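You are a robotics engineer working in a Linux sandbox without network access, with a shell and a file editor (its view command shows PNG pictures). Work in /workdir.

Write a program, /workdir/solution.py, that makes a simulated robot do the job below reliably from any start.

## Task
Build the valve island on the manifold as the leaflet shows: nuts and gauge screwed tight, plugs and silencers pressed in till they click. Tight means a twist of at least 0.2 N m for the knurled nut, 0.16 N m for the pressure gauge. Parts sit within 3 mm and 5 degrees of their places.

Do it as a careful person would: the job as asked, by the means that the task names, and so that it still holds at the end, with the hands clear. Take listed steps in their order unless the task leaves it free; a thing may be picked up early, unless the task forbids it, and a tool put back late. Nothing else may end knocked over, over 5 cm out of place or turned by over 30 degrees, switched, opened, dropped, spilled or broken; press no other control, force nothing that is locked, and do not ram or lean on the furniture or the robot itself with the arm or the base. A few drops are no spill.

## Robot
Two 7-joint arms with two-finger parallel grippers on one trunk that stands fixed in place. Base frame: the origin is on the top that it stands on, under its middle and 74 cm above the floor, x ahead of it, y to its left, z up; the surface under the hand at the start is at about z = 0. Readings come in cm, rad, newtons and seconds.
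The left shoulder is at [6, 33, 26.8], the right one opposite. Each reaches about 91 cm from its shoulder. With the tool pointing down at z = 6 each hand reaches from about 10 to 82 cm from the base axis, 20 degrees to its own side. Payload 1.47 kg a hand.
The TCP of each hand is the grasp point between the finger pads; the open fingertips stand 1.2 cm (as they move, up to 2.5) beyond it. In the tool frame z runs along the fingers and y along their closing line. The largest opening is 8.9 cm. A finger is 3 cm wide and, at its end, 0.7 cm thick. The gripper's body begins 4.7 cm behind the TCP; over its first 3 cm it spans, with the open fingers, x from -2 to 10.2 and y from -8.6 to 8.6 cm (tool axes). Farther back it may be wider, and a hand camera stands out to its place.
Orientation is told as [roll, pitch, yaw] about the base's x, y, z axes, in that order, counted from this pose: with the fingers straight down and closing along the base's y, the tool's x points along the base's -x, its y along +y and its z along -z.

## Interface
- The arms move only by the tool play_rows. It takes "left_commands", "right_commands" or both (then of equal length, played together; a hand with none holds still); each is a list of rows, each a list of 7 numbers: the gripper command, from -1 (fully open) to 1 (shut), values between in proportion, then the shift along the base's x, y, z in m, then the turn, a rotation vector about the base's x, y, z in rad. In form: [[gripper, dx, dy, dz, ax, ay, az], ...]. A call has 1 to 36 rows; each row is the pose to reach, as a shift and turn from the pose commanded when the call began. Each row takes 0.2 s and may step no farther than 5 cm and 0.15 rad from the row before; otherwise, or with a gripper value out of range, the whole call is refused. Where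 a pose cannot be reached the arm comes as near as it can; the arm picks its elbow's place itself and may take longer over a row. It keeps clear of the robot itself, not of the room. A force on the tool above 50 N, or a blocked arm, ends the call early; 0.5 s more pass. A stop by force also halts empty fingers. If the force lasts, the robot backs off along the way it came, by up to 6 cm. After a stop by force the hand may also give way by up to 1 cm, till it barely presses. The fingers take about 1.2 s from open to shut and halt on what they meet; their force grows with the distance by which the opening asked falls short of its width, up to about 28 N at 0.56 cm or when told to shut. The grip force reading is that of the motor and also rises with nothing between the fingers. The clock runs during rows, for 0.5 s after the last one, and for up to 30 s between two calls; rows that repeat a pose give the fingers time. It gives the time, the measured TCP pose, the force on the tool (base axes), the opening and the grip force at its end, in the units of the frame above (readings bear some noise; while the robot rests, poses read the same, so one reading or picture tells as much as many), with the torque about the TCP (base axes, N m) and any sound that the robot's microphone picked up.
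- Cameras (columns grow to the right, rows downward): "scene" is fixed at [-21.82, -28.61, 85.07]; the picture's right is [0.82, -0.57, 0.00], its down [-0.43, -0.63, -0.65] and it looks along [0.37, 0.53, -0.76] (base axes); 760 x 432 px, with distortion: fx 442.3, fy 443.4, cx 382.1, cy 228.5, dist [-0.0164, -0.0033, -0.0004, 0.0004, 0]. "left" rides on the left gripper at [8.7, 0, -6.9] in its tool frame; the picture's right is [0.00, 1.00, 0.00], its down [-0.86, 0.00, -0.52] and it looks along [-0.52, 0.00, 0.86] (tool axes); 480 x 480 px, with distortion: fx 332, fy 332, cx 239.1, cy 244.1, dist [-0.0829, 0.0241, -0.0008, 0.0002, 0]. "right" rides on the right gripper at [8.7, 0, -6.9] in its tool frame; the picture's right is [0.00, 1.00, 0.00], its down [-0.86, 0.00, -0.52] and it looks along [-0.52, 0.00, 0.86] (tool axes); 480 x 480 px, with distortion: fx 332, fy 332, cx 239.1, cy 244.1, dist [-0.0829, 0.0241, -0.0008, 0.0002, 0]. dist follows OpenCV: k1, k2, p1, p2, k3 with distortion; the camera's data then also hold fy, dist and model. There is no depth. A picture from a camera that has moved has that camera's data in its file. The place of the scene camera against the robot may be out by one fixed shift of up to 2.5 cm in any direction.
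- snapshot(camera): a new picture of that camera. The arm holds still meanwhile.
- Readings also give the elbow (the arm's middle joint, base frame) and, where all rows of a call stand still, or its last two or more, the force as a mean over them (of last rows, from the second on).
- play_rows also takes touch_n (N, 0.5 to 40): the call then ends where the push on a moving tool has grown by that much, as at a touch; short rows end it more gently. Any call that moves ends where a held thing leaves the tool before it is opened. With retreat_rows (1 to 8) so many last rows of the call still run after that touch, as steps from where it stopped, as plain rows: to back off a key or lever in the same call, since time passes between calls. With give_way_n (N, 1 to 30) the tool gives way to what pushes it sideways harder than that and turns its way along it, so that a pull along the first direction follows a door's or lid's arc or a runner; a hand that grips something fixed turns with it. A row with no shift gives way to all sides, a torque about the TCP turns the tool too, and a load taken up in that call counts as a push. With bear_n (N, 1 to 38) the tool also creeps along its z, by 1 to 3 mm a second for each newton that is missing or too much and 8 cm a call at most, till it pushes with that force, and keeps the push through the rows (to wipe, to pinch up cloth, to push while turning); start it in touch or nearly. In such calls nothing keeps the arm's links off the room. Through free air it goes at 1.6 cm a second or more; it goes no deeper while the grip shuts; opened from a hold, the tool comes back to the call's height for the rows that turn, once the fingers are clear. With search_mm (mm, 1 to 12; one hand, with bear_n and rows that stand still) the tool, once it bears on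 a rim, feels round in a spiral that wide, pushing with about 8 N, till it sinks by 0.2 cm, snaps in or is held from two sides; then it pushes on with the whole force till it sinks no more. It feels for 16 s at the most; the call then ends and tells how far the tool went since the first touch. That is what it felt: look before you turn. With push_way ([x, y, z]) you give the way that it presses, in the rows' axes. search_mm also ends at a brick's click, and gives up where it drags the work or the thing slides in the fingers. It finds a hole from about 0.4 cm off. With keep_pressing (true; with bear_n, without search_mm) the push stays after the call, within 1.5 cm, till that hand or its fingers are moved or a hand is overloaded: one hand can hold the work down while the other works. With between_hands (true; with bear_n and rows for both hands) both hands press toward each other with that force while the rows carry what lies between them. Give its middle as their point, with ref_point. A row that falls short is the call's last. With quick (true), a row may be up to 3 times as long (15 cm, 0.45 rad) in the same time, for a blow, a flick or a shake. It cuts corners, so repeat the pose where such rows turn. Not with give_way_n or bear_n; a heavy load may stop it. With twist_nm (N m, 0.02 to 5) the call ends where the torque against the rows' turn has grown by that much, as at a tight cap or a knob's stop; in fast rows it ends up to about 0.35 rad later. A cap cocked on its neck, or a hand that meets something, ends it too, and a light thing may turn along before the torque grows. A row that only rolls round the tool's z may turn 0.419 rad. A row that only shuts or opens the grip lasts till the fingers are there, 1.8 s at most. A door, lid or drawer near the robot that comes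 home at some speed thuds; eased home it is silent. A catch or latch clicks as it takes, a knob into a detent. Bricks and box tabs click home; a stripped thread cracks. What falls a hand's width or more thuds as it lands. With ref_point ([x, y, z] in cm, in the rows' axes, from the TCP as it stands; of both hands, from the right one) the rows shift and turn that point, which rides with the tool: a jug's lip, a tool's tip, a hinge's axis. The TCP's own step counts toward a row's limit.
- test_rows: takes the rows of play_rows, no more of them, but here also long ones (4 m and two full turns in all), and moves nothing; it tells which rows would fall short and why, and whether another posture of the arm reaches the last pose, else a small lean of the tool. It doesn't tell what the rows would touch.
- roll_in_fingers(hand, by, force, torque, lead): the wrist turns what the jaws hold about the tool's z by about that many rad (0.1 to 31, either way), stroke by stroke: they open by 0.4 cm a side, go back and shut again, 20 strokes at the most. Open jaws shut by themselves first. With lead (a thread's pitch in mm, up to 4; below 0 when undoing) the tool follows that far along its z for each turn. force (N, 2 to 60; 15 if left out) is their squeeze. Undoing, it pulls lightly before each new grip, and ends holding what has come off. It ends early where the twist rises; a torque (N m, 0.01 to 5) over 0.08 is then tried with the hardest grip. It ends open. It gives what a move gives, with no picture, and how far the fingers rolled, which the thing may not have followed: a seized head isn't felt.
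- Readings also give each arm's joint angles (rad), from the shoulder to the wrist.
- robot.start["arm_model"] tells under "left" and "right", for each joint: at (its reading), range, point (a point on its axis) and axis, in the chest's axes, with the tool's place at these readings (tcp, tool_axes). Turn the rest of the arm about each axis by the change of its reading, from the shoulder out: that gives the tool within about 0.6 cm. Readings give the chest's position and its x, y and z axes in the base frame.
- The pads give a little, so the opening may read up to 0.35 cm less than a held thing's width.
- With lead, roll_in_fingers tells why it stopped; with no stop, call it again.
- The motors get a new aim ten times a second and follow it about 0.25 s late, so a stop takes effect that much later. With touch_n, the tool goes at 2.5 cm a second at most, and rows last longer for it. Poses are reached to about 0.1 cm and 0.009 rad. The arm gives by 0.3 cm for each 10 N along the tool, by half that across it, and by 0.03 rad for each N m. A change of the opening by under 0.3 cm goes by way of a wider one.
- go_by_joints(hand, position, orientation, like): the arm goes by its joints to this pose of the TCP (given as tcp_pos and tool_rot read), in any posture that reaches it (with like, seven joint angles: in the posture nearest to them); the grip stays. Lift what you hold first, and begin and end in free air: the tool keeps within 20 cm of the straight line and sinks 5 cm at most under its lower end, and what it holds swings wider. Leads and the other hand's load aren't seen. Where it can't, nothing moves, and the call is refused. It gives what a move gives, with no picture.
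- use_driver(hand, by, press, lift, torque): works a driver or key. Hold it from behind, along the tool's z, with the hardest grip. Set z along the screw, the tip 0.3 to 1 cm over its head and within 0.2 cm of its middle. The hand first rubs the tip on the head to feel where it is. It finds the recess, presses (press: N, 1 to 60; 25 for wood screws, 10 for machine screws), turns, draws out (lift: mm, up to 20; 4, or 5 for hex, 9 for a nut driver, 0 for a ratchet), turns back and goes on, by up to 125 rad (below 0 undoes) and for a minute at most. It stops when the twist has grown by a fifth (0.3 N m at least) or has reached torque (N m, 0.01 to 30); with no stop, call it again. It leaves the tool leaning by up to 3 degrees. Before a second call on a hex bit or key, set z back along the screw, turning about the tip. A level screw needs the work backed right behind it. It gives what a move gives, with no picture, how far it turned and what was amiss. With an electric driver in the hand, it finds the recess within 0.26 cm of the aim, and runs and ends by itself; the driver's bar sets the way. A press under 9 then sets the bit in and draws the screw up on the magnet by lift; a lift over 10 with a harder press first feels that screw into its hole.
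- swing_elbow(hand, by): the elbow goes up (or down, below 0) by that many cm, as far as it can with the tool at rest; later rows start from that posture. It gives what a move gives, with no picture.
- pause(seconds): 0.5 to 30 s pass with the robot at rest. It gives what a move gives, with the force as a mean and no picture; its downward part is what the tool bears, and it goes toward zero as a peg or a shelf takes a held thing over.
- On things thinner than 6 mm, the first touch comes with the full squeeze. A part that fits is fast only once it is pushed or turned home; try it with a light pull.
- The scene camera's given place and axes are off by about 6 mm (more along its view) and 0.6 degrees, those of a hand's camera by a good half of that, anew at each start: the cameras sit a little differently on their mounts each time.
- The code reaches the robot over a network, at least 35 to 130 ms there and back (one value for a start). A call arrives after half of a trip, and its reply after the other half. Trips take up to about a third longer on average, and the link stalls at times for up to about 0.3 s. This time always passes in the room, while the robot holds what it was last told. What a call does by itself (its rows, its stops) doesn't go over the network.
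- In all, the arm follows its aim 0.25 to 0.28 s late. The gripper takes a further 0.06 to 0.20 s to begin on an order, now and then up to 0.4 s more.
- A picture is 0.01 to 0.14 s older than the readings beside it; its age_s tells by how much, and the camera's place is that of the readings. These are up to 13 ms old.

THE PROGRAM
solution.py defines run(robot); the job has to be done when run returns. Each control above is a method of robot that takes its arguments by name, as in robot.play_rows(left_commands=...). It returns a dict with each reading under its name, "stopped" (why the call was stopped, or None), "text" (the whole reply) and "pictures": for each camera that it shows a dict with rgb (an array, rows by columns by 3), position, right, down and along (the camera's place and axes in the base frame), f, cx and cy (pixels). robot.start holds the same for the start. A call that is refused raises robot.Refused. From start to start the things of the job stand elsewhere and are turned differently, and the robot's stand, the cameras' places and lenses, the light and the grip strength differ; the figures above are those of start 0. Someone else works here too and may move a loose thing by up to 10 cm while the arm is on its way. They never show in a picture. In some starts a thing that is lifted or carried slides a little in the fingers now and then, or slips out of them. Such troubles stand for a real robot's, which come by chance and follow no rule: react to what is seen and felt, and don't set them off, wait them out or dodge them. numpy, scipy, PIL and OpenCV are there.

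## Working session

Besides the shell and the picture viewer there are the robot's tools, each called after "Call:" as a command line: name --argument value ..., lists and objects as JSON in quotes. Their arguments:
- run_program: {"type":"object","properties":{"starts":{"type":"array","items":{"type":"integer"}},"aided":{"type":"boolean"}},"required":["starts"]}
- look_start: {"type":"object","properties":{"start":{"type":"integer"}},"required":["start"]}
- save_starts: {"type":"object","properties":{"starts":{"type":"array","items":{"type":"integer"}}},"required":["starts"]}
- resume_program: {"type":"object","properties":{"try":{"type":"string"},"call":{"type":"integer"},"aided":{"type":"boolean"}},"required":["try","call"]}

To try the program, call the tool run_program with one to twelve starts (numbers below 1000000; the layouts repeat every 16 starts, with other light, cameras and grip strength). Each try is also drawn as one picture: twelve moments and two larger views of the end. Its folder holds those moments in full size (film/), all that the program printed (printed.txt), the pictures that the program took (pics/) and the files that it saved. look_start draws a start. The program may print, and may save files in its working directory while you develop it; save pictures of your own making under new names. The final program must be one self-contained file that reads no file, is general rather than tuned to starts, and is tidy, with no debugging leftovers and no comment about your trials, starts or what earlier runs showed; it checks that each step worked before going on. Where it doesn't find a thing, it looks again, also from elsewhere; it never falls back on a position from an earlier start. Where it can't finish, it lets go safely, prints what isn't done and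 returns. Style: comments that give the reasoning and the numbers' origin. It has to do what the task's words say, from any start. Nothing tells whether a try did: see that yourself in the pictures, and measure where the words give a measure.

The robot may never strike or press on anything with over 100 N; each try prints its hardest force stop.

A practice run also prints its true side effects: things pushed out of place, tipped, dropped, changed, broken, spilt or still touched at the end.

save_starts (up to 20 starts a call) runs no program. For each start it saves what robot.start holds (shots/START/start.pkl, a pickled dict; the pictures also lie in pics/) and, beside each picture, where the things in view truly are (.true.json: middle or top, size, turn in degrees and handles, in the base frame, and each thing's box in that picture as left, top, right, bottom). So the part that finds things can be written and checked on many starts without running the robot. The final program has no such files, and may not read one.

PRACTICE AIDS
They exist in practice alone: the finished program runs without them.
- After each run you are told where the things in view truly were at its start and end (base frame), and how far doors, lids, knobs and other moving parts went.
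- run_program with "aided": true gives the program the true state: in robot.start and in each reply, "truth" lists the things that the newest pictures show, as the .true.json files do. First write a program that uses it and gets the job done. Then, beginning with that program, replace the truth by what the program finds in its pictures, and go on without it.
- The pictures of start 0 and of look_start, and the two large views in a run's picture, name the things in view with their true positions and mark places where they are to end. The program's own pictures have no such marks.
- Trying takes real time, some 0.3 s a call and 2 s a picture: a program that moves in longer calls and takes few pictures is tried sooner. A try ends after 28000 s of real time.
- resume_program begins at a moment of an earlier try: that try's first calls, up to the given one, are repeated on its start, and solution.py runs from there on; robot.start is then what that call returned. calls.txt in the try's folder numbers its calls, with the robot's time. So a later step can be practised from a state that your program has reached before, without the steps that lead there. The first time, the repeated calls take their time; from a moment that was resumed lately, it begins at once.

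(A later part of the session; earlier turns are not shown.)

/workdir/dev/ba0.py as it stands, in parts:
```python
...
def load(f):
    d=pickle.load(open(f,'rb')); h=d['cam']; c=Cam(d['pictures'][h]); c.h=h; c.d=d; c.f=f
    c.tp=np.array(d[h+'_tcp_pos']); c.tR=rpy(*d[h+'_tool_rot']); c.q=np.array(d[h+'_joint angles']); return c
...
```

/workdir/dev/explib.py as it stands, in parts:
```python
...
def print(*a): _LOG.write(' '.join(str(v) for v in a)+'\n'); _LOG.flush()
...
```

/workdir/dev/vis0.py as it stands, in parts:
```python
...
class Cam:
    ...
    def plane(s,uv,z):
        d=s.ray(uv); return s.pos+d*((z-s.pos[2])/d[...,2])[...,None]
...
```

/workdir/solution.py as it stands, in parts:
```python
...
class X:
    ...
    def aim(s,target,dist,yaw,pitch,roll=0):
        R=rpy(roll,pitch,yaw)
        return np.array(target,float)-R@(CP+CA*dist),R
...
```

```bash
cd /workdir/runs/013_start10; grep -A1 "^TOP\|^NUT\|^GAUGE" log.txt | grep -v "^--" | paste - - | cut -c1-230
```

```text
TOP nut t 529.6 r [23.41, 6.79, 12.66] [-0.002, -0.002, -3.14] F [-0.8, 0.1, 1.1] T [-0.04, 0.0, 0.02] op 0.02 gf 15.1 stopped in row 6 (right hand): the force on the tool changed by as much as was asked; the commanded pose now li
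TOP gauge t 537.2 r [20.9, -11.02, 8.04] [-0.002, -0.002, 3.138] F [-0.7, -0.4, 1.5] T [-0.03, -0.01, -0.01] op 0.02 gf 17.1 stopped in row 6 (right hand): the force on the tool changed by as much as was asked; the commanded pose 
NUT t 548.2 r [23.45, 6.87, 11.58] [0.003, 0.0, -2.489] F [1.0, -1.9, 0.3] T [-0.01, 0.01, 0.05] op 2.54 gf 23.2  	     [1.117, 0.052, 0.042, 2.33, -0.005, 0.761, 0.51]
NUT t 549.3 r [23.4, 6.83, 11.58] [0.004, 0.002, -2.541] F [2.6, -0.3, 0.1] T [0.0, -0.06, 0.08] op 2.54 gf 22.6  	     [1.119, 0.051, 0.042, 2.334, -0.009, 0.759, 0.565]
NUT t 550.5 r [23.37, 6.81, 11.58] [0.004, 0.0, -2.588] F [0.0, -0.9, 0.3] T [0.08, 0.1, -0.05] op 2.53 gf 22.7  	     [1.119, 0.049, 0.042, 2.335, -0.007, 0.759, 0.613]
NUT t 551.7 r [23.42, 6.84, 11.58] [0.002, 0.0, -2.639] F [0.2, 0.7, 0.6] T [0.03, 0.03, -0.02] op 2.53 gf 23.3  	     [1.119, 0.051, 0.042, 2.332, -0.005, 0.761, 0.661]
NUT t 552.8 r [23.46, 6.85, 11.58] [0.002, 0.002, -2.697] F [0.4, -0.1, 2.3] T [0.03, 0.0, -0.05] op 2.5 gf 23.5  	     [1.119, 0.051, 0.04, 2.332, -0.007, 0.759, 0.719]
NUT t 554.0 r [23.41, 6.83, 11.57] [0.0, 0.003, -2.74] F [1.8, -0.6, 3.6] T [0.07, 0.01, -0.11] op 2.44 gf 22.9  	     [1.119, 0.049, 0.04, 2.337, -0.005, 0.756, 0.763]
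NUT t 555.2 r [23.38, 6.81, 11.57] [0.0, 0.002, -2.782] F [0.4, 1.6, 1.1] T [-0.08, 0.04, 0.11] op 2.39 gf 23.3  	     [1.119, 0.047, 0.04, 2.337, -0.005, 0.756, 0.803]
NUT t 556.3 r [23.39, 6.82, 11.57] [0.0, 0.001, -2.831] F [0.5, -0.4, 1.2] T [-0.03, -0.06, 0.35] op 2.43 gf 23.2  	     [1.119, 0.049, 0.04, 2.337, -0.005, 0.756, 0.853]
NUT t 557.5 r [23.4, 6.82, 11.57] [0.002, 0.003, -2.877] F [0.4, -1.1, 3.0] T [0.11, -0.03, 0.3] op 2.43 gf 22.2  	     [1.119, 0.049, 0.04, 2.335, -0.007, 0.756, 0.901]
NUT t 558.7 r [23.41, 6.83, 11.56] [0.002, 0.003, -2.932] F [0.3, -0.7, 3.2] T [0.01, -0.04, 0.25] op 2.46 gf 22.6  	     [1.121, 0.049, 0.04, 2.335, -0.009, 0.756, 0.958]
NUT t 559.8 r [23.38, 6.82, 11.56] [0.002, 0.003, -2.983] F [-0.3, 0.2, -0.5] T [-0.03, 0.03, 0.22] op 2.46 gf 23.0  	     [1.121, 0.049, 0.04, 2.335, -0.009, 0.756, 1.007]
NUT t 561.1 r [23.37, 6.82, 11.55] [0.002, 0.003, -3.03] F [-0.2, 1.6, -0.1] T [0.06, -0.02, 0.25] op 2.54 gf 22.8  	     [1.121, 0.049, 0.04, 2.337, -0.007, 0.756, 1.054]
NUT t 562.3 r [23.37, 6.82, 11.55] [0.0, 0.004, -3.084] F [-0.9, -2.3, 1.9] T [-0.02, 0.08, 0.2] op 2.58 gf 23.0  	     [1.121, 0.049, 0.04, 2.337, -0.007, 0.756, 1.108]
NUT t 563.4 r [23.36, 6.82, 11.55] [0.0, 0.004, -3.134] F [0.2, 0.2, -0.8] T [-0.1, 0.04, 0.21] op 2.58 gf 22.9  	     [1.121, 0.049, 0.04, 2.337, -0.007, 0.756, 1.159]
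NUT t 564.6 r [23.36, 6.82, 11.55] [0.0, 0.004, 3.1] F [-0.6, -0.3, 1.1] T [-0.09, 0.03, 0.21] op 2.6 gf 22.3  	     [1.121, 0.049, 0.04, 2.337, -0.007, 0.756, 1.208]
NUT t 565.8 r [23.36, 6.82, 11.55] [0.0, 0.003, 3.049] F [-0.3, 1.1, 0.1] T [-0.05, 0.01, 0.08] op 2.6 gf 23.4  	     [1.122, 0.049, 0.04, 2.337, -0.007, 0.756, 1.258]
NUT t 566.9 r [23.4, 6.82, 11.54] [0.002, 0.003, 2.995] F [-0.4, -0.7, -0.6] T [0.11, 0.04, 0.04] op 2.6 gf 22.8  	     [1.121, 0.051, 0.038, 2.334, -0.007, 0.757, 1.312]
NUT t 568.1 r [23.4, 6.82, 11.54] [0.002, 0.004, 2.944] F [0.1, -0.5, 0.7] T [-0.14, 0.02, 0.06] op 2.6 gf 23.2  	     [1.122, 0.051, 0.038, 2.334, -0.007, 0.757, 1.363]
NUT t 569.3 r [23.4, 6.82, 11.54] [0.002, 0.003, 2.895] F [0.8, -0.8, -0.3] T [0.05, -0.05, 0.08] op 2.54 gf 22.7  	     [1.122, 0.051, 0.038, 2.334, -0.007, 0.757, 1.41]
NUT t 570.4 r [23.4, 6.82, 11.54] [0.002, 0.003, 2.843] F [0.7, 0.2, 0.2] T [0.02, 0.03, 0.03] op 2.54 gf 23.0  	     [1.122, 0.051, 0.038, 2.335, -0.007, 0.757, 1.463]
NUT t 571.6 r [23.4, 6.82, 11.54] [0.0, 0.002, 2.792] F [-0.7, 0.1, 1.1] T [-0.08, 0.01, -0.03] op 2.5 gf 22.8  	     [1.122, 0.051, 0.038, 2.335, -0.007, 0.757, 1.515]
NUT t 572.8 r [23.4, 6.82, 11.54] [0.0, 0.002, 2.746] F [0.1, -0.6, 0.5] T [0.02, -0.01, -0.07] op 2.5 gf 22.6  	     [1.122, 0.051, 0.037, 2.335, -0.005, 0.756, 1.56]
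GAUGE t 584.7 r [21.0, -10.96, 5.66] [-0.002, -0.002, 2.23] F [-0.5, 3.5, 0.0] T [-0.03, 0.04, 0.31] op 4.18 gf 22.7  	     [0.892, -0.339, 0.099, 2.958, 0.07, 0.52, 1.836]
GAUGE t 585.9 r [21.0, -10.96, 5.66] [0.0, -0.002, 2.183] F [-1.1, 3.0, 0.0] T [-0.02, 0.0, 0.33] op 4.18 gf 23.3  	     [0.883, -0.339, 0.108, 2.958, 0.077, 0.52, 1.876]
GAUGE t 587.0 r [20.99, -10.95, 5.66] [-0.002, -0.003, 2.136] F [0.7, 0.2, 0.1] T [0.05, -0.06, 0.46] op 4.18 gf 22.5  	     [0.874, -0.339, 0.12, 2.958, 0.084, 0.52, 1.92]
GAUGE t 588.2 r [21.02, -11.01, 5.65] [0.0, -0.004, 2.08] F [0.6, -0.4, 0.5] T [0.03, -0.02, 0.38] op 4.12 gf 21.8  	     [0.864, -0.34, 0.131, 2.958, 0.093, 0.52, 1.967]
GAUGE t 589.4 r [21.01, -10.98, 5.65] [0.0, -0.004, 2.039] F [-0.3, 0.4, -0.4] T [0.03, 0.02, 0.45] op 4.12 gf 21.5  	     [0.857, -0.34, 0.141, 2.958, 0.099, 0.522, 2.007]
GAUGE t 590.5 r [21.02, -11.0, 5.65] [0.0, -0.003, 1.991] F [-0.5, 2.2, 0.5] T [0.01, 0.02, 0.55] op 4.12 gf 22.0  	     [0.846, -0.34, 0.15, 2.958, 0.106, 0.52, 2.047]
GAUGE t 591.7 r [21.02, -11.01, 5.65] [-0.002, -0.002, 1.941] F [0.6, -0.8, 0.3] T [-0.01, -0.02, 0.67] op 4.17 gf 22.3  	     [0.873, -0.34, 0.12, 2.96, 0.084, 0.52, 2.114]
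GAUGE t 592.9 r [21.02, -11.0, 5.65] [-0.002, -0.002, 1.889] F [-0.5, -0.3, 0.3] T [-0.06, 0.02, 0.6] op 4.17 gf 22.8  	     [0.862, -0.34, 0.133, 2.958, 0.091, 0.52, 2.162]
GAUGE t 594.0 r [21.0, -10.96, 5.64] [-0.002, -0.002, 1.838] F [0.4, 0.5, -0.8] T [-0.03, -0.01, 0.55] op 4.23 gf 22.6  	     [0.853, -0.34, 0.145, 2.958, 0.098, 0.52, 2.21]
GAUGE t 595.2 r [21.0, -10.96, 5.64] [-0.002, -0.002, 1.786] F [2.5, 1.3, -0.5] T [-0.02, 0.01, 0.47] op 4.16 gf 23.0  	     [0.845, -0.34, 0.157, 2.958, 0.106, 0.518, 2.257]
GAUGE t 596.4 r [21.01, -10.97, 5.64] [0.0, -0.002, 1.736] F [1.0, -0.6, 0.0] T [-0.01, 0.0, 0.44] op 4.16 gf 23.0  	     [0.834, -0.34, 0.168, 2.958, 0.113, 0.52, 2.3]
GAUGE t 597.5 r [21.0, -10.92, 5.64] [-0.002, -0.002, 1.682] F [0.6, 0.2, -0.5] T [-0.01, 0.01, 0.37] op 4.11 gf 22.8  	     [0.826, -0.339, 0.182, 2.957, 0.122, 0.52, 2.349]
GAUGE t 598.7 r [21.01, -10.94, 5.65] [-0.002, -0.002, 1.635] F [-0.4, 3.6, -0.4] T [0.02, 0.01, 0.43] op 4.11 gf 22.1  	     [0.815, -0.34, 0.192, 2.957, 0.129, 0.52, 2.393]
GAUGE t 600.6 r [21.01, -10.95, 5.65] [-0.002, -0.002, 1.593] F [1.3, -0.4, 1.3] T [-0.02, 0.0, 0.64] op 4.13 gf 21.8  	     [0.808, -0.34, 0.202, 2.957, 0.134, 0.522, 2.429]
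GAUGE t 601.8 r [21.01, -10.98, 5.66] [-0.002, -0.002, 1.539] F [-0.7, 3.1, -0.5] T [0.01, 0.0, 0.59] op 4.14 gf 21.9  	     [0.798, -0.344, 0.215, 2.957, 0.143, 0.522, 2.478]
GAUGE t 602.9 r [21.01, -10.97, 5.67] [-0.004, -0.003, 1.489] F [3.5, 1.3, -0.7] T [0.03, -0.02, 0.61] op 4.14 gf 22.5  	     [0.789, -0.346, 0.225, 2.958, 0.15, 0.522, 2.524]
GAUGE t 604.1 r [21.01, -10.96, 5.68] [-0.004, -0.005, 1.443] F [2.6, 1.8, -2.5] T [0.0, -0.03, 0.57] op 4.2 gf 22.8  	     [0.78, -0.347, 0.236, 2.96, 0.159, 0.52, 2.564]
GAUGE t 605.3 r [21.02, -10.96, 5.69] [-0.002, -0.005, 1.387] F [3.4, 1.4, -0.8] T [-0.02, 0.0, 0.55] op 4.13 gf 22.5  	     [0.771, -0.347, 0.246, 2.958, 0.169, 0.522, 2.611]
GAUGE t 606.4 r [21.03, -10.96, 5.72] [0.002, -0.006, 1.332] F [3.0, 1.1, -0.8] T [0.03, -0.03, 0.42] op 4.13 gf 22.0  	     [0.761, -0.349, 0.257, 2.958, 0.18, 0.525, 2.656]
GAUGE t 607.6 r [21.03, -10.98, 5.74] [-0.002, -0.001, 1.287] F [-0.6, 0.6, 0.0] T [0.0, 0.02, 0.33] op 4.13 gf 21.7  	     [0.75, -0.351, 0.272, 2.957, 0.182, 0.529, 2.705]
GAUGE t 608.8 r [21.03, -10.98, 5.75] [-0.001, -0.001, 1.242] F [0.5, -1.0, 0.2] T [0.0, 0.03, 0.5] op 4.13 gf 21.8  	     [0.742, -0.351, 0.281, 2.955, 0.187, 0.531, 2.744]
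GAUGE t 610.7 r [21.05, -10.93, 5.75] [-0.002, -0.004, 1.192] F [1.0, 2.3, 1.0] T [-0.03, 0.01, 0.65] op 4.13 gf 22.0  	     [0.731, -0.351, 0.293, 2.955, 0.195, 0.529, 2.791]
```

```bash
cd /workdir
mkdir -p dev/src; cat > dev/src/10_geometry.py <<'EOF'
# --------------------------------------------------------------------------------------
# Poses are 4 x 4 matrices, lengths are in cm and angles in rad.
# --------------------------------------------------------------------------------------
X, Y, Z = np.eye(3)
FINGERS_DOWN = np.diag([-1.0, 1.0, -1.0, 1.0])  # the tool at roll = pitch = yaw = 0


def turn(axis, angle):
    """Pose (or a stack of them) that turns about a unit axis through the origin."""
    angle = np.asarray(angle, float)[..., None, None]
    x, y, z = axis
    k = np.array([[0, -z, y, 0], [z, 0, -x, 0], [-y, x, 0, 0], [0, 0, 0, 0]], float)
    return np.eye(4) + np.sin(angle) * k + (1 - np.cos(angle)) * (k @ k)


def shift(vector):
    """Pose (or a stack of them) that shifts by a vector."""
    vector = np.asarray(vector, float)
    pose = np.tile(np.eye(4), vector.shape[:-1] + (1, 1))
    pose[..., :3, 3] = vector
    return pose


def turn_by(rotation_vector):
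    angle = np.linalg.norm(rotation_vector)
    return turn(np.asarray(rotation_vector) / angle, angle) if angle > 1e-12 else np.eye(4)


def turn_about(point, rotation_vector):
    return shift(point) @ turn_by(rotation_vector) @ shift(-np.asarray(point, float))


def flat(x, y, z=0.0, yaw=0.0):
    """Pose of something that stands upright."""
    return shift((x, y, z)) @ turn(Z, yaw)


def frame(x_axis, y_axis, z_axis, origin=(0, 0, 0)):
    pose = shift(origin)
    pose[:3, :3] = np.column_stack([x_axis, y_axis, z_axis])
    return pose


def pointing(z_axis, origin=(0, 0, 0)):
    """Some pose whose z axis lies along the given direction."""
    z_axis = unit(z_axis)
    x_axis = unit(np.cross(Y if abs(z_axis[1]) < 0.9 else X, z_axis))
    return frame(x_axis, np.cross(z_axis, x_axis), z_axis, origin)


def inverse(pose):
    return np.linalg.inv(pose)


def apply(pose, points):
    """Points (n x 3, or one) taken through a pose or through each of a stack of poses."""
    points = np.asarray(points, float)
    if points.ndim == 1:
        return pose[..., :3, :3] @ points + pose[..., :3, 3]
    return points @ np.swapaxes(pose[..., :3, :3], -1, -2) + pose[..., None, :3, 3]


def unit(vector):
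    vector = np.asarray(vector, float)
    return vector / np.maximum(np.linalg.norm(vector, axis=-1, keepdims=True), 1e-12)


def wrap(angle):
    return (angle + math.pi) % (2 * math.pi) - math.pi


def yaw_of(pose):
    return math.atan2(pose[1, 0], pose[0, 0])


def tilt_of(pose):
    """Angle between a pose's z axis and the vertical."""
    return np.arccos(np.clip(pose[..., 2, 2], -1, 1))


def lean_of(tool):
    """Angle between the fingers and straight down."""
    return math.pi - tilt_of(tool)


def difference(goal, pose):
    """Shift and rotation vector (base axes) that take a pose to the goal."""
    spin = Rotation.from_matrix(goal[..., :3, :3] @ np.swapaxes(pose[..., :3, :3], -1, -2))
    return goal[..., :3, 3] - pose[..., :3, 3], spin.as_rotvec()


def moved(pose, by=(0, 0, 0), spin=(0, 0, 0)):
    """The pose shifted, and turned about its own origin, both in base axes."""
    return shift(by) @ turn_about(pose[:3, 3], spin) @ pose


def tool_pose(position, roll=0.0, pitch=0.0, yaw=0.0):
    """Pose of the tool from its position and orientation as the robot tells them."""
    return shift(position) @ turn(Z, yaw) @ turn(Y, pitch) @ turn(X, roll) @ FINGERS_DOWN


class Solid:
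    """Something to keep clear of: a box or an upright cylinder, and the gap that it is owed."""

    def __init__(self, pose, half, gap, cylinder=False):
        self.pose, self.half, self.gap, self.cylinder = pose, np.array(half, float), gap, cylinder
        self.to_own = inverse(pose)
        extent = np.abs(pose[:3, :3]) @ self.half + gap
        self.low, self.high = pose[:3, 3] - extent, pose[:3, 3] + extent

    @classmethod
    def between(cls, low, high, gap, pose=np.eye(4), cylinder=False):
        low, high = np.array(low, float), np.array(high, float)
        return cls(pose @ shift((low + high) / 2), (high - low) / 2, gap, cylinder)

    @classmethod
    def capsule(cls, a, b, radius):
        a, b = np.array(a, float), np.array(b, float)
        return cls(pointing(b - a, (a + b) / 2), (0, 0, np.linalg.norm(b - a) / 2), radius)

    def distance(self, points):
        """How far the points are outside the solid and its gap; below 0 within."""
        own = np.abs(apply(self.to_own, points))
        x, y, z = (own[..., i] - self.half[i] for i in range(3))
        if self.cylinder:
            x, y = np.hypot(own[..., 0], own[..., 1]) - self.half[0], -np.inf
        outside = np.sqrt(np.maximum(x, 0) ** 2 + np.maximum(y, 0) ** 2 + np.maximum(z, 0) ** 2)
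        return outside + np.minimum(np.maximum(np.maximum(x, y), z), 0) - self.gap


AMPLE = 3.0  # more clearance than this makes no difference to a choice


def clearance(centres, radii, solids):
    """Least distance from each of n sets of balls (n x m x 3) to the solids, AMPLE at most."""
    least = np.full(len(centres), AMPLE)
    reach = radii[:, None] + AMPLE
    low, high = centres.min(0) - reach, centres.max(0) + reach
    for solid in solids:
        near = ((high > solid.low) & (low < solid.high)).all(1)
        if near.any():
            least = np.minimum(least, (solid.distance(centres[:, near]) - radii[near]).min(1))
    return least


def balls_along(a, b, radius):
    """Rows [x, y, z, radius] of balls that fill a capsule to within a seventh of its radius."""
    count = math.ceil(np.linalg.norm(np.subtract(b, a)) / radius) + 1
    return np.column_stack([np.linspace(a, b, count), np.full(count, radius)])


EOF
cat > dev/src/20_arm.py <<'EOF'
# --------------------------------------------------------------------------------------
# The robot's shape and kinematics. Sizes not given with the task are measured off pictures.
# --------------------------------------------------------------------------------------
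FULL_OPENING = 8.9

# Capsules round the right arm's links with all joints at 0, from the arm's foot:
# (joints before the link, one end, other end, radius). The left arm is its mirror image.
LINKS = (
    (0, (0, 0, 0), (0, 0, 15), 5.2), (1, (0, 0, 15), (0, 0, 26.7), 5.0),
    (2, (0, 0, 26.7), (0, 7.5, 26.7), 5.0), (2, (0, 7.5, 26.7), (0, 7.5, 38), 5.0),
    (2, (0, 7.5, 38), (0, 0, 38), 5.0), (2, (0, 0, 38), (0, 0, 45), 4.8),
    (3, (0, 0, 45), (0, 0, 50), 4.6), (3, (0, 0, 50), (5.25, 0, 56), 4.6),
    (4, (5.25, 0, 56), (5.25, -7.5, 56), 4.6), (4, (5.25, -7.5, 56), (-2.5, -7.5, 63), 4.6),
    (4, (-2.5, -7.5, 63), (-2.5, 0, 63), 4.6), (4, (-2.5, 0, 63), (-2.5, 0, 74), 4.6),
    (5, (-2.5, 0, 74), (-2.5, -6, 82), 3.8), (5, (-2.5, -6, 82), (-2.5, -6, 90.3), 3.8),
    (6, (-2.5, -6, 90.3), (-2.5, 2, 90.3), 4.5), (6, (-2.5, 1, 90.3), (-10.1, 0, 90), 4.5),
    (6, (-10.1, 0, 88.5), (-10.1, 0, 97), 4.5), (7, (-10.1, 0, 97), (-10.1, 0, 102), 4.2),
)
ROBOT_GAP = 1.2  # the robot itself stops about 1 cm short of its own body

# Foot, neck, bracket and pole of the mast between the arms, and the arms' foot plates and cables.
FIXED_BODY = [
    Solid.between((-5, -5, 0), (5, 5, 4), 0.9, cylinder=True),
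    Solid.between((-3.6, -3.6, 4), (3.6, 3.6, 8.5), 0.9, cylinder=True),
    Solid.between((-11, -2.8, 8.4), (7.4, 2.8, 10.7), 0.5),
    Solid.capsule((-0.3, 0, 10.6), (-21, 0, 80), 1.7 + ROBOT_GAP),
] + [solid for y in (-33, 33) for solid in (
    Solid.between((-0.4, y - 6.4, 0), (12.4, y + 6.4, 1.0), 0.6, cylinder=True),
    Solid.between((-5, y - 3, 0), (2, y + 3, 5), ROBOT_GAP))]


def fingertip(opening):
    """How far the fingertips stand beyond the TCP: they swing on 5.5 cm links."""
    return math.sqrt(5.5 ** 2 - (opening / 2 - 0.82) ** 2) - 2.98


@functools.lru_cache(maxsize=None)
def hand_balls(opening):
    """Balls that fill the gripper and its camera, in the tool's frame."""
    tip, pad = fingertip(opening), opening / 2
    hinge = (0, min(pad + 4.4, 7.9), tip - 7.1)
    finger = np.vstack([
        balls_along((-1.15, pad + 0.35, tip - 0.35), (1.15, pad + 0.35, tip - 0.35), 0.38),
        *(balls_along((x, pad + 0.35, tip - 0.8), (x, pad + 0.35, tip - 3.6), 0.42)
          for x in (-1.15, 1.15)),
        balls_along((0, pad + 0.7, tip - 1.5), (0, pad + 0.9, tip - 4.2), 0.85),
        balls_along((0, pad + 1.6, tip - 4.9), hinge, 0.85),
        balls_along(hinge, (0, 4, -8.5), 1.0),
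        [(0, 2.6, -7.4, 2.7), (0, 1.5, -10.5, 3.8), (0, 1.5, -14, 3.8), (-4, 1, -9.9, 2.0)]])
    middle = [(0, 0, -7.4, 2.7), (8.9, 0, -8.2, 2.2), (6, 0, -10.3, 1.5), (0, 5, -16.5, 1.6)]
    return np.vstack([finger, finger * (1, -1, 1, 1), middle])


# A few large balls round the same gripper do for keeping it off the robot's own arms.
HAND_HULL = np.array([(0, 0, -1, 3.5), (0, 4.5, -5.5, 3.2), (0, -4.5, -5.5, 3.2), (0, 0, -10, 5.4),
                      (8.9, 0, -8.2, 3.2)])

# Ways of holding the arm, in order of preference: (third joint, wrist turned over). With the
# third joint at 0 the arm lies in one upright plane, which takes the least room.
POSTURES = ((0.0, False), (0.6, False), (-0.6, False), (0.5, True), (-0.5, True),
            (1.2, False), (-1.2, False))


class Kinematics:
    """One arm's joints and links, for whole stacks of poses at a time."""

    def __init__(self, start, name):
        model = start["arm_model"][name]
        chest = frame(*start["chest axes"], start["chest position"])
        self.limits = np.array(model["range"]) + (0.06, -0.06)
        self.points = apply(chest, model["point"])
        self.axes = unit(np.array(model["axis"]) @ chest[:3, :3].T)
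        tool = chest @ frame(*model["tool_axes"], model["tcp"])
        tool[:3, :3] = Rotation.from_matrix(tool[:3, :3]).as_matrix()

        # The model is given at the present readings: turn it back to all joints at 0.
        back = self.links(-np.array([model["at"]]))[:, 0]
        self.axes = np.array([pose[:3, :3] @ axis for pose, axis in zip(back, self.axes)])
        self.points = np.array([apply(pose, point) for pose, point in zip(back, self.points)])
        self.tool = back[7] @ tool
        self.foot = self.points[0] * (1, 1, 0)
        self.side = np.sign(self.foot[1])
        mirror = (1, -self.side, 1)
        self.capsules = [(link, self.foot + np.multiply(a, mirror),
                          self.foot + np.multiply(b, mirror), radius)
                         for link, a, b, radius in LINKS]
        balls = [(link, ball) for link, a, b, radius in self.capsules
                 for ball in balls_along(a, b, radius)]
        balls += [(8, (*apply(self.tool, ball[:3]), ball[3])) for ball in HAND_HULL]
        self.ball_link = np.array([link for link, _ in balls])
        self.ball = np.array([ball for _, ball in balls])

    def links(self, joints):
        """For n sets of joint angles, how each of the 8 links has moved (8 x n x 4 x 4)."""
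        poses = [np.tile(np.eye(4), (len(joints), 1, 1))]
        for point, axis, angle in zip(self.points, self.axes, joints.T):
            own = turn(axis, angle)
            own[:, :3, 3] = point - own[:, :3, :3] @ point
            poses.append(poses[-1] @ own)
        return np.array(poses)

    def forward(self, joints):
        return self.links(np.atleast_2d(joints))[7] @ self.tool

    def solve(self, goals, posture=POSTURES[0], seed=None):
        """Joint angles for a stack of tool poses, by damped Newton steps; and which are valid."""
        third, turned_over = posture
        if seed is None:
            wrist = apply(goals, (0, 0, -24)) - self.foot
            joints = np.tile([0, -0.2, third, 2.2, 0, 1.1, 0], (len(goals), 1))
            joints[:, 0] = np.arctan2(wrist[:, 1], wrist[:, 0]) * self.axes[0, 2] - third
            if turned_over:
                joints[:, 4:6] = (math.copysign(2.7, -third), -1.0)
            own = inverse(self.forward(joints)) @ goals
            joints[:, 6] = np.arctan2(own[:, 1, 0] - own[:, 0, 1], own[:, 0, 0] + own[:, 1, 1])
            joints[:, 6] *= np.sign(self.axes[6] @ self.tool[:3, 2])
        else:
            joints = np.array(np.broadcast_to(seed, (len(goals), 7)))
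        free = [0, 1, 3, 4, 5, 6]
        lever = 20.0  # cm per rad, to weigh turns against shifts
        open_ = np.arange(len(goals))
        for _ in range(25):
            links = self.links(joints[open_])
            tools = links[7] @ self.tool
            by, spin = difference(goals[open_], tools)
            error = np.hstack([by, lever * spin])
            axes = np.stack([links[i][:, :3, :3] @ self.axes[i] for i in free], 1)
            points = np.stack([apply(links[i], self.points[i]) for i in free], 1)
            rates = np.concatenate([np.cross(axes, tools[:, None, :3, 3] - points), lever * axes], 2)
            step = np.linalg.solve(rates @ rates.transpose(0, 2, 1) + 0.3 * np.eye(6),
                                   rates @ error[..., None])[..., 0]
            step *= np.minimum(1, 0.5 / np.maximum(np.abs(step).max(1, keepdims=True), 1e-9))
            joints[np.ix_(open_, free)] += step
            open_ = open_[np.abs(error).max(1) > 0.005]
            if not len(open_):
                break
        middle = self.limits.mean(1)
        joints = middle + wrap(joints - middle)
        valid = ((joints > self.limits[:, 0]) & (joints < self.limits[:, 1])).all(1)
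        valid &= joints[:, 3] > 0.75  # the elbow is straight at 0.4 and goes soft and slow near it
        valid[open_] = False
        return joints, valid

    def clearance(self, joints, solids):
        """Least distance of the links from the solids, and of the wrist and hand from the arm."""
        links = self.links(joints)
        centres = np.stack([apply(links[min(link, 7)], ball[:3])
                            for link, ball in zip(self.ball_link, self.ball)], 1)
        radii, link = self.ball[:, 3], self.ball_link
        moving = (link >= 2) & (link <= 7)
        least = clearance(centres[:, moving], radii[moving], solids)
        for inner, outer in ((link <= 2, link >= 6), ((link == 3) | (link == 4), link == 8)):
            apart = np.linalg.norm(centres[:, inner, None] - centres[:, None, outer], axis=-1)
            apart -= radii[inner, None] + radii[outer] + 0.3
            least = np.minimum(least, apart.min((1, 2)))
        return least

    def solids(self, joints):
        """The arm at these joint angles, as the other arm has to see it."""
        links = self.links(np.array([joints]))[:, 0]
        solids = [Solid.capsule(apply(links[link], a), apply(links[link], b), radius + ROBOT_GAP)
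                  for link, a, b, radius in self.capsules]
        return solids + [Solid(links[7] @ self.tool @ shift(ball[:3]), (0, 0, 0), ball[3] + 2.5)
                         for ball in HAND_HULL]


EOF
cat > /tmp/t.py <<'EOF'
import numpy as np, math, functools, pickle, time
from scipy.spatial.transform import Rotation
exec(open('/workdir/dev/src/10_geometry.py').read()); exec(open('/workdir/dev/src/20_arm.py').read())
np.set_printoptions(precision=2,suppress=True,linewidth=160)
st=pickle.load(open('/workdir/shots/7/start.pkl','rb'))
for h in ('left','right'):
    k=Kinematics(st,h); q=np.array(st[h+'_joint angles'])
    print(k.forward(q)[0][:3,3],st[h+'_tcp_pos'],k.axes.round(1).tolist(),k.tool.round(1).tolist())
    rng=np.random.default_rng(0)
    G=np.array([tool_pose((rng.uniform(5,60),rng.uniform(-40,40),rng.uniform(3,30)),0,rng.uniform(-.5,1),rng.uniform(-3,3)) for i in range(300)])
    for P in POSTURES:
        t=time.time(); j,v=k.solve(G,P); t1=time.time(); c=k.clearance(j,FIXED_BODY); print(P,v.sum(),(v&(c>0)).sum(),round(t1-t,3),round(time.time()-t1,3))
    G=np.array([tool_pose(k.foot+(r,0,6),0,0,math.pi) for r in range(10,78,3)])
    for P in POSTURES:
        j,v=k.solve(G,P); c=k.clearance(j,FIXED_BODY); print(P,[r for r,a,b in zip(range(10,78,3),v,c) if a and b>0], j[v][:1])
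print(len(hand_balls(3.0)),len(k.ball))
EOF
python /tmp/t.py
```

```text
[38.64 -6.84 36.54] [38.53, -6.87, 36.5] [[0.0, 0.0, -1.0], [-0.0, 1.0, 0.0], [-0.0, -0.0, -1.0], [0.0, 1.0, -0.0], [-0.0, -0.0, -1.0], [-0.0, 1.0, -0.0], [-0.0, -0.0, -1.0]] [[-1.0, 0.0, 0.0, -4.1], [-0.0, -1.0, 0.0, 33.0], [0.0, 0.0, 1.0, 115.0], [0.0, 0.0, 0.0, 1.0]]
(0.0, False) 218 210 0.018 0.01
(0.6, False) 206 203 0.018 0.009
(-0.6, False) 213 209 0.018 0.009
(0.5, True) 112 102 0.022 0.008
(-0.5, True) 122 114 0.022 0.008
(1.2, False) 180 170 0.021 0.009
(-1.2, False) 178 165 0.021 0.009
(0.0, False) [25, 28, 31, 34, 37, 40, 43, 46, 49, 52, 55, 58, 61, 64, 67, 70] [[ 0.   -0.42  0.    3.01  0.    0.56  0.  ]]
(0.6, False) [22, 25, 28, 31, 34, 37, 40, 43, 46, 49, 52, 55, 58, 61, 64, 67, 70] [[-0.41 -0.64  0.6   3.08  0.56  0.69 -0.36]]
(-0.6, False) [22, 25, 28, 31, 34, 37, 40, 43, 46, 49, 52, 55, 58, 61, 64, 67, 70] [[ 0.41 -0.64 -0.6   3.08 -0.56  0.69  0.36]]
(0.5, True) [13, 16, 28, 31, 34, 37, 40, 43, 46, 49, 52, 55] [[-0.81 -0.53  0.5   3.04 -2.71 -0.62  2.41]]
(-0.5, True) [13, 16, 28, 31, 34, 37, 40, 43, 46, 49, 52, 55] [[ 0.81 -0.53 -0.5   3.04  2.71 -0.62 -2.41]]
(1.2, False) [25, 28, 31, 34, 37, 40, 43, 46, 49, 52, 55, 58, 61, 64, 67, 70] [[-0.9  -1.09  1.2   3.01  1.14  1.14 -0.76]]
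(-1.2, False) [22, 25, 28, 31, 34, 37, 40, 43, 46, 49, 52, 55, 58, 61, 64, 67, 70] [[ 0.9  -1.09 -1.2   3.01 -1.14  1.14  0.77]]
[ 54.97 -33.02  21.65] [54.95, -33.02, 21.61] [[0.0, 0.0, 1.0], [-0.0, 1.0, 0.0], [-0.0, -0.0, 1.0], [-0.0, 1.0, -0.0], [-0.0, 0.0, 1.0], [-0.0, 1.0, -0.0], [-0.0, 0.0, 1.0]] [[-1.0, 0.0, -0.0, -4.1], [-0.0, -1.0, 0.0, -33.0], [-0.0, 0.0, 1.0, 115.0], [0.0, 0.0, 0.0, 1.0]]
(0.0, False) 226 217 0.016 0.008
(0.6, False) 219 206 0.017 0.008
(-0.6, False) 220 213 0.017 0.008
(0.5, True) 117 105 0.021 0.008
(-0.5, True) 116 107 0.02 0.008
(1.2, False) 168 160 0.021 0.008
(-1.2, False) 173 157 0.021 0.008
(0.0, False) [25, 28, 31, 34, 37, 40, 43, 46, 49, 52, 55, 58, 61, 64, 67, 70] [[-0.   -0.42  0.    3.01  0.    0.56 -0.  ]]
(0.6, False) [22, 25, 28, 31, 34, 37, 40, 43, 46, 49, 52, 55, 58, 61, 64, 67, 70] [[-0.41 -0.64  0.6   3.08  0.56  0.69 -0.36]]
(-0.6, False) [22, 25, 28, 31, 34, 37, 40, 43, 46, 49, 52, 55, 58, 61, 64, 67, 70] [[ 0.41 -0.64 -0.6   3.08 -0.56  0.69  0.36]]
(0.5, True) [13, 16, 28, 31, 34, 37, 40, 43, 46, 49, 52, 55] [[-0.81 -0.53  0.5   3.04 -2.71 -0.62  2.41]]
(-0.5, True) [13, 16, 28, 31, 34, 37, 40, 43, 46, 49, 52, 55] [[ 0.81 -0.53 -0.5   3.04  2.71 -0.62 -2.41]]
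(1.2, False) [25, 28, 31, 34, 37, 40, 43, 46, 49, 52, 55, 58, 61, 64, 67, 70] [[-0.9  -1.09  1.2   3.01  1.14  1.14 -0.77]]
(-1.2, False) [22, 25, 28, 31, 34, 37, 40, 43, 46, 49, 52, 55, 58, 61, 64, 67, 70] [[ 0.9  -1.09 -1.2   3.01 -1.14  1.14  0.76]]
94 66
```

```bash
cd /workdir; cat > dev/src/00_head.py <<'EOF'
"""Builds the valve island that the leaflet shows."""
import functools
import itertools
import math
import re

import cv2
import numpy as np
from scipy import ndimage
from scipy.optimize import least_squares
from scipy.spatial.transform import Rotation


class Trouble(Exception):
    """A step did not work out. Whoever catches this looks again and tries another way."""


EOF
cat > dev/src/05_debug.py <<'EOF'
import pickle, time, os, traceback
np.set_printoptions(precision=2, suppress=True, linewidth=200)
_LOG = [None]; _N = [0]; _T = [0.0]; _PICS = []
def log(*a):
    if _LOG[0] is None: _LOG[0] = open('log.txt', 'w')
    _LOG[0].write('%6.1f ' % _T[0] + ' '.join(('%.2f' % v) if isinstance(v, (float, np.floating)) else str(v) for v in a) + '\n'); _LOG[0].flush()
def log_reply(hand, what):
    L = hand.cell.reply; h = hand.name; _T[0] = L['time']
    extra = [l for l in L['text'].split('\n') if not l.startswith(('time', 'left_', 'right_', 'chest', 'left joints', 'right joints', 'head pan', 'stopped', 'truth'))]
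    log('    ', h[0], what, L[h + '_tcp_pos'], 'err', hand.pose[:3, 3] - hand.aim[:3, 3], 'F', L[h + '_ft_force'], 'Tz', L[h + '_torque'][2], 'op', L[h + '_opening'], L[h + '_grip_force'], 'q3,7', L[h + '_joint angles'][2], L[h + '_joint angles'][6], (L['stopped'] or '')[:110], str(extra)[:300] if extra else '')
def log_picture(cell, name, reply, why, picture):
    d = {k: v for k, v in cell.reply.items() if k not in ('text', 'pictures', 'arm_model')}
    p = dict(reply['pictures'][name]); p['rgb'] = cv2.imencode('.png', p['rgb'])[1]
    d.update(truth=reply.get('truth'), pic=p, cam=name, why=why, pose=picture.pose)
    pickle.dump(d, open('p%03d_%s.pkl' % (_N[0], why.replace(' ', '_')), 'wb')); log('   picture', _N[0], name, why); picture.number = _N[0]; picture.truth = reply.get('truth'); _N[0] += 1
def log_pose(T):
    return '%s yaw %.1f tilt %.1f' % (T[:3, 3], math.degrees(yaw_of(T)), math.degrees(tilt_of(T)))


EOF
cat > dev/src/30_picture.py <<'EOF'
# --------------------------------------------------------------------------------------
# Pictures
# --------------------------------------------------------------------------------------
def camera_pose(data):
    pose = frame(data["right"], data["down"], data["along"], data["position"])
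    pose[:3, :3] = Rotation.from_matrix(pose[:3, :3]).as_matrix()
    return pose


def sample(image, pixels):
    """An image's values between its pixels."""
    pixels = np.asarray(pixels, np.float32)
    rows = pixels if pixels.ndim == 3 else pixels.reshape(1, -1, 2)
    values = cv2.remap(image, rows, None, cv2.INTER_LINEAR, borderMode=cv2.BORDER_REPLICATE)
    return values.reshape(pixels.shape[:-1] + image.shape[2:])


class Picture:
    """A picture with its camera's pose and lens, and the pixels that the robot does not hide."""

    def __init__(self, data, pose, tool=None, opening=None):
        self.rgb, self.pose, self.tool, self.opening = data["rgb"], pose, tool, opening
        self.focal = np.array([data["f"], data.get("fy", data["f"])])
        self.centre = np.array([data["cx"], data["cy"]])
        self.distortion = np.array(data.get("dist", np.zeros(5)), float)
        self.clear = np.zeros(self.rgb.shape[:2], np.uint8)
        self.clear[2:-2, 2:-2] = 1

    @property
    def eye(self):
        return self.pose[:3, 3]

    def project(self, points):
        """Pixels of points in the base frame; far outside the picture for those behind it."""
        own = (np.asarray(points) - self.eye) @ self.pose[:3, :3]
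        depth = np.maximum(own[..., 2], 1e-3)
        x, y = own[..., 0] / depth, own[..., 1] / depth
        r2 = np.minimum(x * x + y * y, 2.0)  # the lens formula folds back beyond the picture
        k1, k2, p1, p2, k3 = self.distortion
        radial = 1 + r2 * (k1 + r2 * (k2 + r2 * k3))
        bent = np.stack([x * radial + 2 * p1 * x * y + p2 * (r2 + 2 * x * x),
                         y * radial + 2 * p2 * x * y + p1 * (r2 + 2 * y * y)], -1)
        return np.clip(self.centre + self.focal * bent, -2e4, 2e4)

    def on_level(self, pixels, height):
        """Where the rays through these pixels meet a level plane."""
        pixels = np.asarray(pixels, float)
        lens = np.array([[self.focal[0], 0, self.centre[0]], [0, self.focal[1], self.centre[1]],
                         [0, 0, 1]])
        straight = cv2.undistortPoints(pixels.reshape(-1, 1, 2), lens, self.distortion)[:, 0]
        rays = np.column_stack([straight, np.ones(len(straight))]) @ self.pose[:3, :3].T
        points = self.eye + rays * ((height - self.eye[2]) / np.minimum(rays[:, 2:], -1e-3))
        return points.reshape(pixels.shape[:-1] + (3,))

    def shows(self, pixels):
        return sample(self.clear, pixels) > 0

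    def outline(self, points, mask, value):
        """Paints the convex outline of some points into a mask."""
        if ((points - self.eye) @ self.pose[:3, 2]).min() > 0.5:
            corners = np.round(self.project(points) * 8).astype(np.int32)
            cv2.fillConvexPoly(mask, cv2.convexHull(corners), value, shift=3)


EOF
cat > dev/src/50_motion.py <<'EOF'
# --------------------------------------------------------------------------------------
# Moving
# --------------------------------------------------------------------------------------
TRAVEL_GAP = 0.8  # kept on top of each solid's own gap where the arm goes fast
NO_LOAD = np.zeros((0, 4))


class Hand:
    """One arm with its gripper and camera."""

    def __init__(self, cell, name):
        self.cell, self.name = cell, name
        start = cell.robot.start
        self.arm = Kinematics(start, name)
        self.aim = self.pose  # the pose last commanded, which rows count from
        self.asked = self.opening  # the opening last commanded
        self.load = NO_LOAD  # balls that fill what the hand holds, in the tool's frame
        self.mount = inverse(self.pose) @ camera_pose(start["pictures"][name])
        self.parked = False

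    def reading(self, key):
        return self.cell.reply[f"{self.name}_{key}"]

    @property
    def pose(self):
        return tool_pose(self.reading("tcp_pos"), *self.reading("tool_rot"))

    @property
    def joints(self):
        return np.array(self.reading("joint angles"))

    @property
    def opening(self):
        return float(np.clip(self.reading("opening"), 0, FULL_OPENING))

    @property
    def force(self):
        return np.array(self.cell.reply.get(f"{self.name}_mean force", self.reading("ft_force")))

    @property
    def other(self):
        return next(hand for hand in self.cell.hands if hand is not self)

    def balls(self, opening=None):
        return np.vstack([hand_balls(round(self.opening if opening is None else opening, 1)),
                          self.load])

    def surroundings(self, without=(), other_joints=None):
        """Everything that this arm has to keep clear of."""
        joints = self.other.joints if other_joints is None else other_joints
        return self.cell.room.solids(without) + self.other.arm.solids(joints)

    # ---- rows ----

    def play(self, steps, **options):
        """Plays (opening, pose) steps as rows. Returns why the call stopped early, or None."""
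        rows = []
        for opening, pose in steps:
            by, spin = difference(pose, self.aim)
            rows.append([float(v) for v in (1 - 2 * opening / FULL_OPENING, *by / 100, *spin)])
        begin, self.parked = self.aim, False
        reply = self.cell.take(self.cell.robot.play_rows(**{f"{self.name}_commands": rows}, **options))
        stopped = reply["stopped"]
        row = re.search(r"row (\d+)", stopped or "")
        self.rows_done = min(int(row.group(1)), len(steps)) if row else len(steps)
        self.asked, end = steps[self.rows_done - 1]
        if stopped and "on the row's line" in stopped:
            way = unit(end[:3, 3] - begin[:3, 3])
            self.aim = moved(end, way * (way @ (self.pose[:3, 3] - end[:3, 3])))
        elif stopped or "out of reach" in reply["text"]:
            self.aim, stopped = self.pose, stopped or "out of reach"
        else:
            self.aim = end
        log_reply(self, 'rows%d %s' % (len(rows), options or ''))  #DBG
        return stopped

    def line(self, goal, opening=None, step=2.5, rest=0, **options):
        """Goes straight to a pose, by `step` cm a row at the most, then rests for some rows."""
        opening = self.asked if opening is None else opening
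        by, spin = difference(goal, self.aim)
        count = max(1, min(36 - rest, math.ceil(np.linalg.norm(by) / step)),
                    math.ceil(np.linalg.norm(spin) / 0.13))
        poses = [moved(self.aim, by * part, spin * part) for part in np.arange(1, count + 1) / count]
        return self.play([(opening, pose) for pose in poses + poses[-1:] * rest], **options)

    def nudge(self, by, **options):
        return self.line(moved(self.aim, by), **options)

    def grip(self, opening):
        """Opens or shuts the fingers. A row that does nothing else lasts till they are there."""
        self.play([(min(opening, FULL_OPENING), self.aim)] * 2)

    def settle(self, goal):
        """Takes up the 0.1 to 0.2 cm by which the joints stick short of a pose in free air.

        They move in steps of about 0.06 cm at the tool, so less than that is left alone.
        """
        for _ in range(3):
            by, spin = difference(goal, self.pose)
            if np.linalg.norm(by[:2]) < 0.06 and np.linalg.norm(spin) < 0.006:
                break
            self.line(moved(self.aim, 0.75 * by, 0.75 * spin), rest=1)

    # ---- travel by the joints ----

    def slack(self, joints, solids, balls):
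        """Least clearance of the links and of these balls on the tool, for sets of joint angles."""
        centres = apply(self.arm.forward(joints), balls[:, :3])
        return np.minimum(self.arm.clearance(joints, solids), clearance(centres, balls[:, 3], solids))

    def leg_is_clear(self, begin, end, solids):
        """Whether the joints can go evenly from one set of angles to another."""
        # 60 cm is about the longest lever: no point moves more than 1.2 cm between samples.
        count = math.ceil(np.abs(end - begin) @ (60, 60, 40, 45, 30, 30, 10) / 1.2 / 1.5) + 2
        slack = self.slack(np.linspace(begin, end, count), solids, self.balls())
        # An end that lies in a tight place may be left or reached, but not by a tighter one.
        ramp = 0.05 * np.arange(count)
        need = np.minimum(np.minimum(slack[0] + ramp, slack[-1] + ramp[::-1]) - 0.15, TRAVEL_GAP)
        return bool((slack >= need).all())

    def tucked(self, base_angle, roll=0.0):
        """Joint angles with the arm drawn in and up: the TCP 29 cm out and 42 cm high."""
        return np.array([base_angle, -0.62, 0, 2.07, 0, 1.69, roll])

    def route(self, goal, solids):
        """Joint angles to pass on the way to the goal: none, or higher ones, or drawn in."""
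        begin = self.joints

        def above(joints):
            raised = shift([(0, 0, 5), (0, 0, 11), (0, 0, 22)]) @ self.arm.forward(joints)
            found, valid = self.arm.solve(raised, seed=joints)
            return [[]] + [[q] for q in found[valid]]

        known = {}

        def clear(a, b):
            key = (a.tobytes(), b.tobytes())
            if key not in known:
                known[key] = self.leg_is_clear(a, b, solids)
            return known[key]

        ups, downs = above(begin), above(goal)
        ends = sorted(itertools.product(range(len(ups)), range(len(downs))), key=sum)
        halfway = self.tucked((begin[0] + goal[0]) / 2, (begin[6] + goal[6]) / 2)
        both = [self.tucked(q[0] + 0.7 * q[2], q[6]) for q in (begin, goal)]
        for middle in ([], [halfway], both):
            if all(self.slack(q[None], solids, self.balls())[0] > 0 for q in middle):
                for up, down in ends:
                    path = [begin] + ups[up] + middle + downs[down] + [goal]
                    if all(clear(a, b) for a, b in zip(path, path[1:])):
                        return path
        return None

    def travel(self, goal):
        """Goes through free air to these joint angles."""
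        path = self.route(goal, self.surroundings())
        if path is None:
            raise Trouble(f"the {self.name} arm finds no clear way")
        self.parked = False
        for begin, end in zip(path, path[1:]):
            for joints in self.pieces(begin, end):
                self.go(joints)

    def pieces(self, begin, end):
        """Cuts a leg till each piece is one that go_by_joints takes as it is.

        It would seek another way for a tool that strays 20 cm from the line or sinks by 5 cm.
        """
        way = self.arm.forward(np.linspace(begin, end, 9))[:, :3, 3]
        stray = np.linalg.norm(way - np.linspace(way[0], way[-1], 9), axis=1).max()
        if stray < 14 and way[:, 2].min() > min(way[0, 2], way[-1, 2]) - 3:
            return [end]
        middle = (begin + end) / 2
        return self.pieces(begin, middle) + self.pieces(middle, end)

    def go(self, joints):
        pose = self.arm.forward(joints)[0]
        angles = Rotation.from_matrix((pose @ FINGERS_DOWN)[:3, :3]).as_euler("xyz")
        try:
            reply = self.cell.take(self.cell.robot.go_by_joints(
                hand=self.name, position=pose[:3, 3].tolist(), orientation=angles.tolist(),
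                like=joints.tolist()))
        except self.cell.robot.Refused as refusal:
            raise Trouble(f"the {self.name} arm was refused its way: {refusal}") from None
        self.aim = self.pose if reply["stopped"] else pose
        log_reply(self, 'go dq %.2f' % np.abs(self.joints - joints).max())  #DBG
        if reply["stopped"]:
            raise Trouble(f"the {self.name} arm stopped on its way: {reply['stopped']}")

    # ---- the camera ----

    def look(self, why=""):
        reply = self.cell.robot.snapshot(camera=self.name)
        picture = Picture(reply["pictures"][self.name], self.pose @ self.mount, self.pose, self.opening)
        log_picture(self.cell, self.name, reply, why, picture)  #DBG
        return picture


EOF
cat > dev/c1.py <<'EOF'
class Room:
    def __init__(s): s.right=-46.5; s.far=66
    def solids(s, without=()):
        return FIXED_BODY+[Solid.between((-50,-150,-10),(150,150,14),0.3),Solid.between((38,-60,-10),(150,50,30),0.3),Solid.between((-50,-150,0),(150,s.right,150),0),Solid.between((s.far,-150,0),(150,150,150),0)]
class Cell:
    def __init__(s,robot):
        s.robot=robot; s.reply=robot.start; s.room=Room(); s.hands=[Hand(s,'left'),Hand(s,'right')]
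    def take(s,reply): s.reply=reply; return reply
def run(robot):
    c=Cell(robot); L,R=c.hands
    pickle.dump(robot.start,open('start.pkl','wb'))
    for h in c.hands:
        if h.pose[2,3]<40: h.nudge((0,0,40-h.pose[2,3]),step=4)
    c.room.right=min(-46.5,R.pose[1,3]-12)
    for h in sorted(c.hands,key=lambda h:-h.pose[1,3]*h.arm.side):
        h.travel(h.tucked(0.0))
    c.room.right=-46.5
    L.travel(L.tucked(-0.8))
    def view(h,eye,yaw,pitch=0.54):
        T=tool_pose((0,0,0),0,pitch,yaw); T=moved(T,np.array(eye)-(T@h.mount)[:3,3])
        q,v=h.arm.solve(T[None]); log('view',eye,q,v,h.slack(q,h.surroundings(),h.balls()))
        h.travel(q[0]); h.look('over')
    view(R,(36,-30,54),math.pi); view(R,(28,-4,54),math.pi+0.5); R.travel(R.tucked(0.0))
    view(L,(34,18,54),math.pi-0.3); view(L,(32,50,54),math.pi+0.3); L.travel(L.tucked(-0.8))
    rep=robot.snapshot(camera='scene'); log_picture(c,'scene',rep,'scene',Picture(rep['pictures']['scene'],camera_pose(rep['pictures']['scene'])))
EOF
cat > dev/build.py <<'EOF'
import sys,glob,re,os
# build.py [final] [extra script] [-x prefix ...]
args=sys.argv[1:]; final='final' in args
parts=sorted(glob.glob('/workdir/dev/src/*.py'))
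upto=[a for a in args if a.isdigit()]
if upto: parts=[p for p in parts if int(os.path.basename(p)[:2])<=int(upto[0])]
if final: parts=[p for p in parts if 'debug' not in p]
src=''.join(open(p).read() for p in parts+[a for a in args if a.endswith('.py')])
if final: src=''.join(l for l in src.splitlines(True) if '#DBG' not in l)
out='/workdir/dev/lib.py' if 'lib' in args else '/workdir/solution.py'
open(out,'w').write(src.rstrip()+'\n'); compile(src,out,'exec'); print(out,src.count('\n'),'lines')
EOF
python dev/build.py dev/c1.py; python dev/build.py lib; cd dev; python -c "
from lib import *
st=pickle.load(open('/workdir/shots/7/start.pkl','rb')); k=Kinematics(st,'left'); print(k.forward(np.array([0, -0.62, 0, 2.07, 0, 1.69, 0])))"
```

```text
/workdir/solution.py 640 lines
/workdir/dev/lib.py 615 lines
[[[ 1.    0.    0.   33.94]
  [ 0.   -1.    0.   33.  ]
  [ 0.   -0.   -1.   40.85]
  [ 0.    0.    0.    1.  ]]]
```

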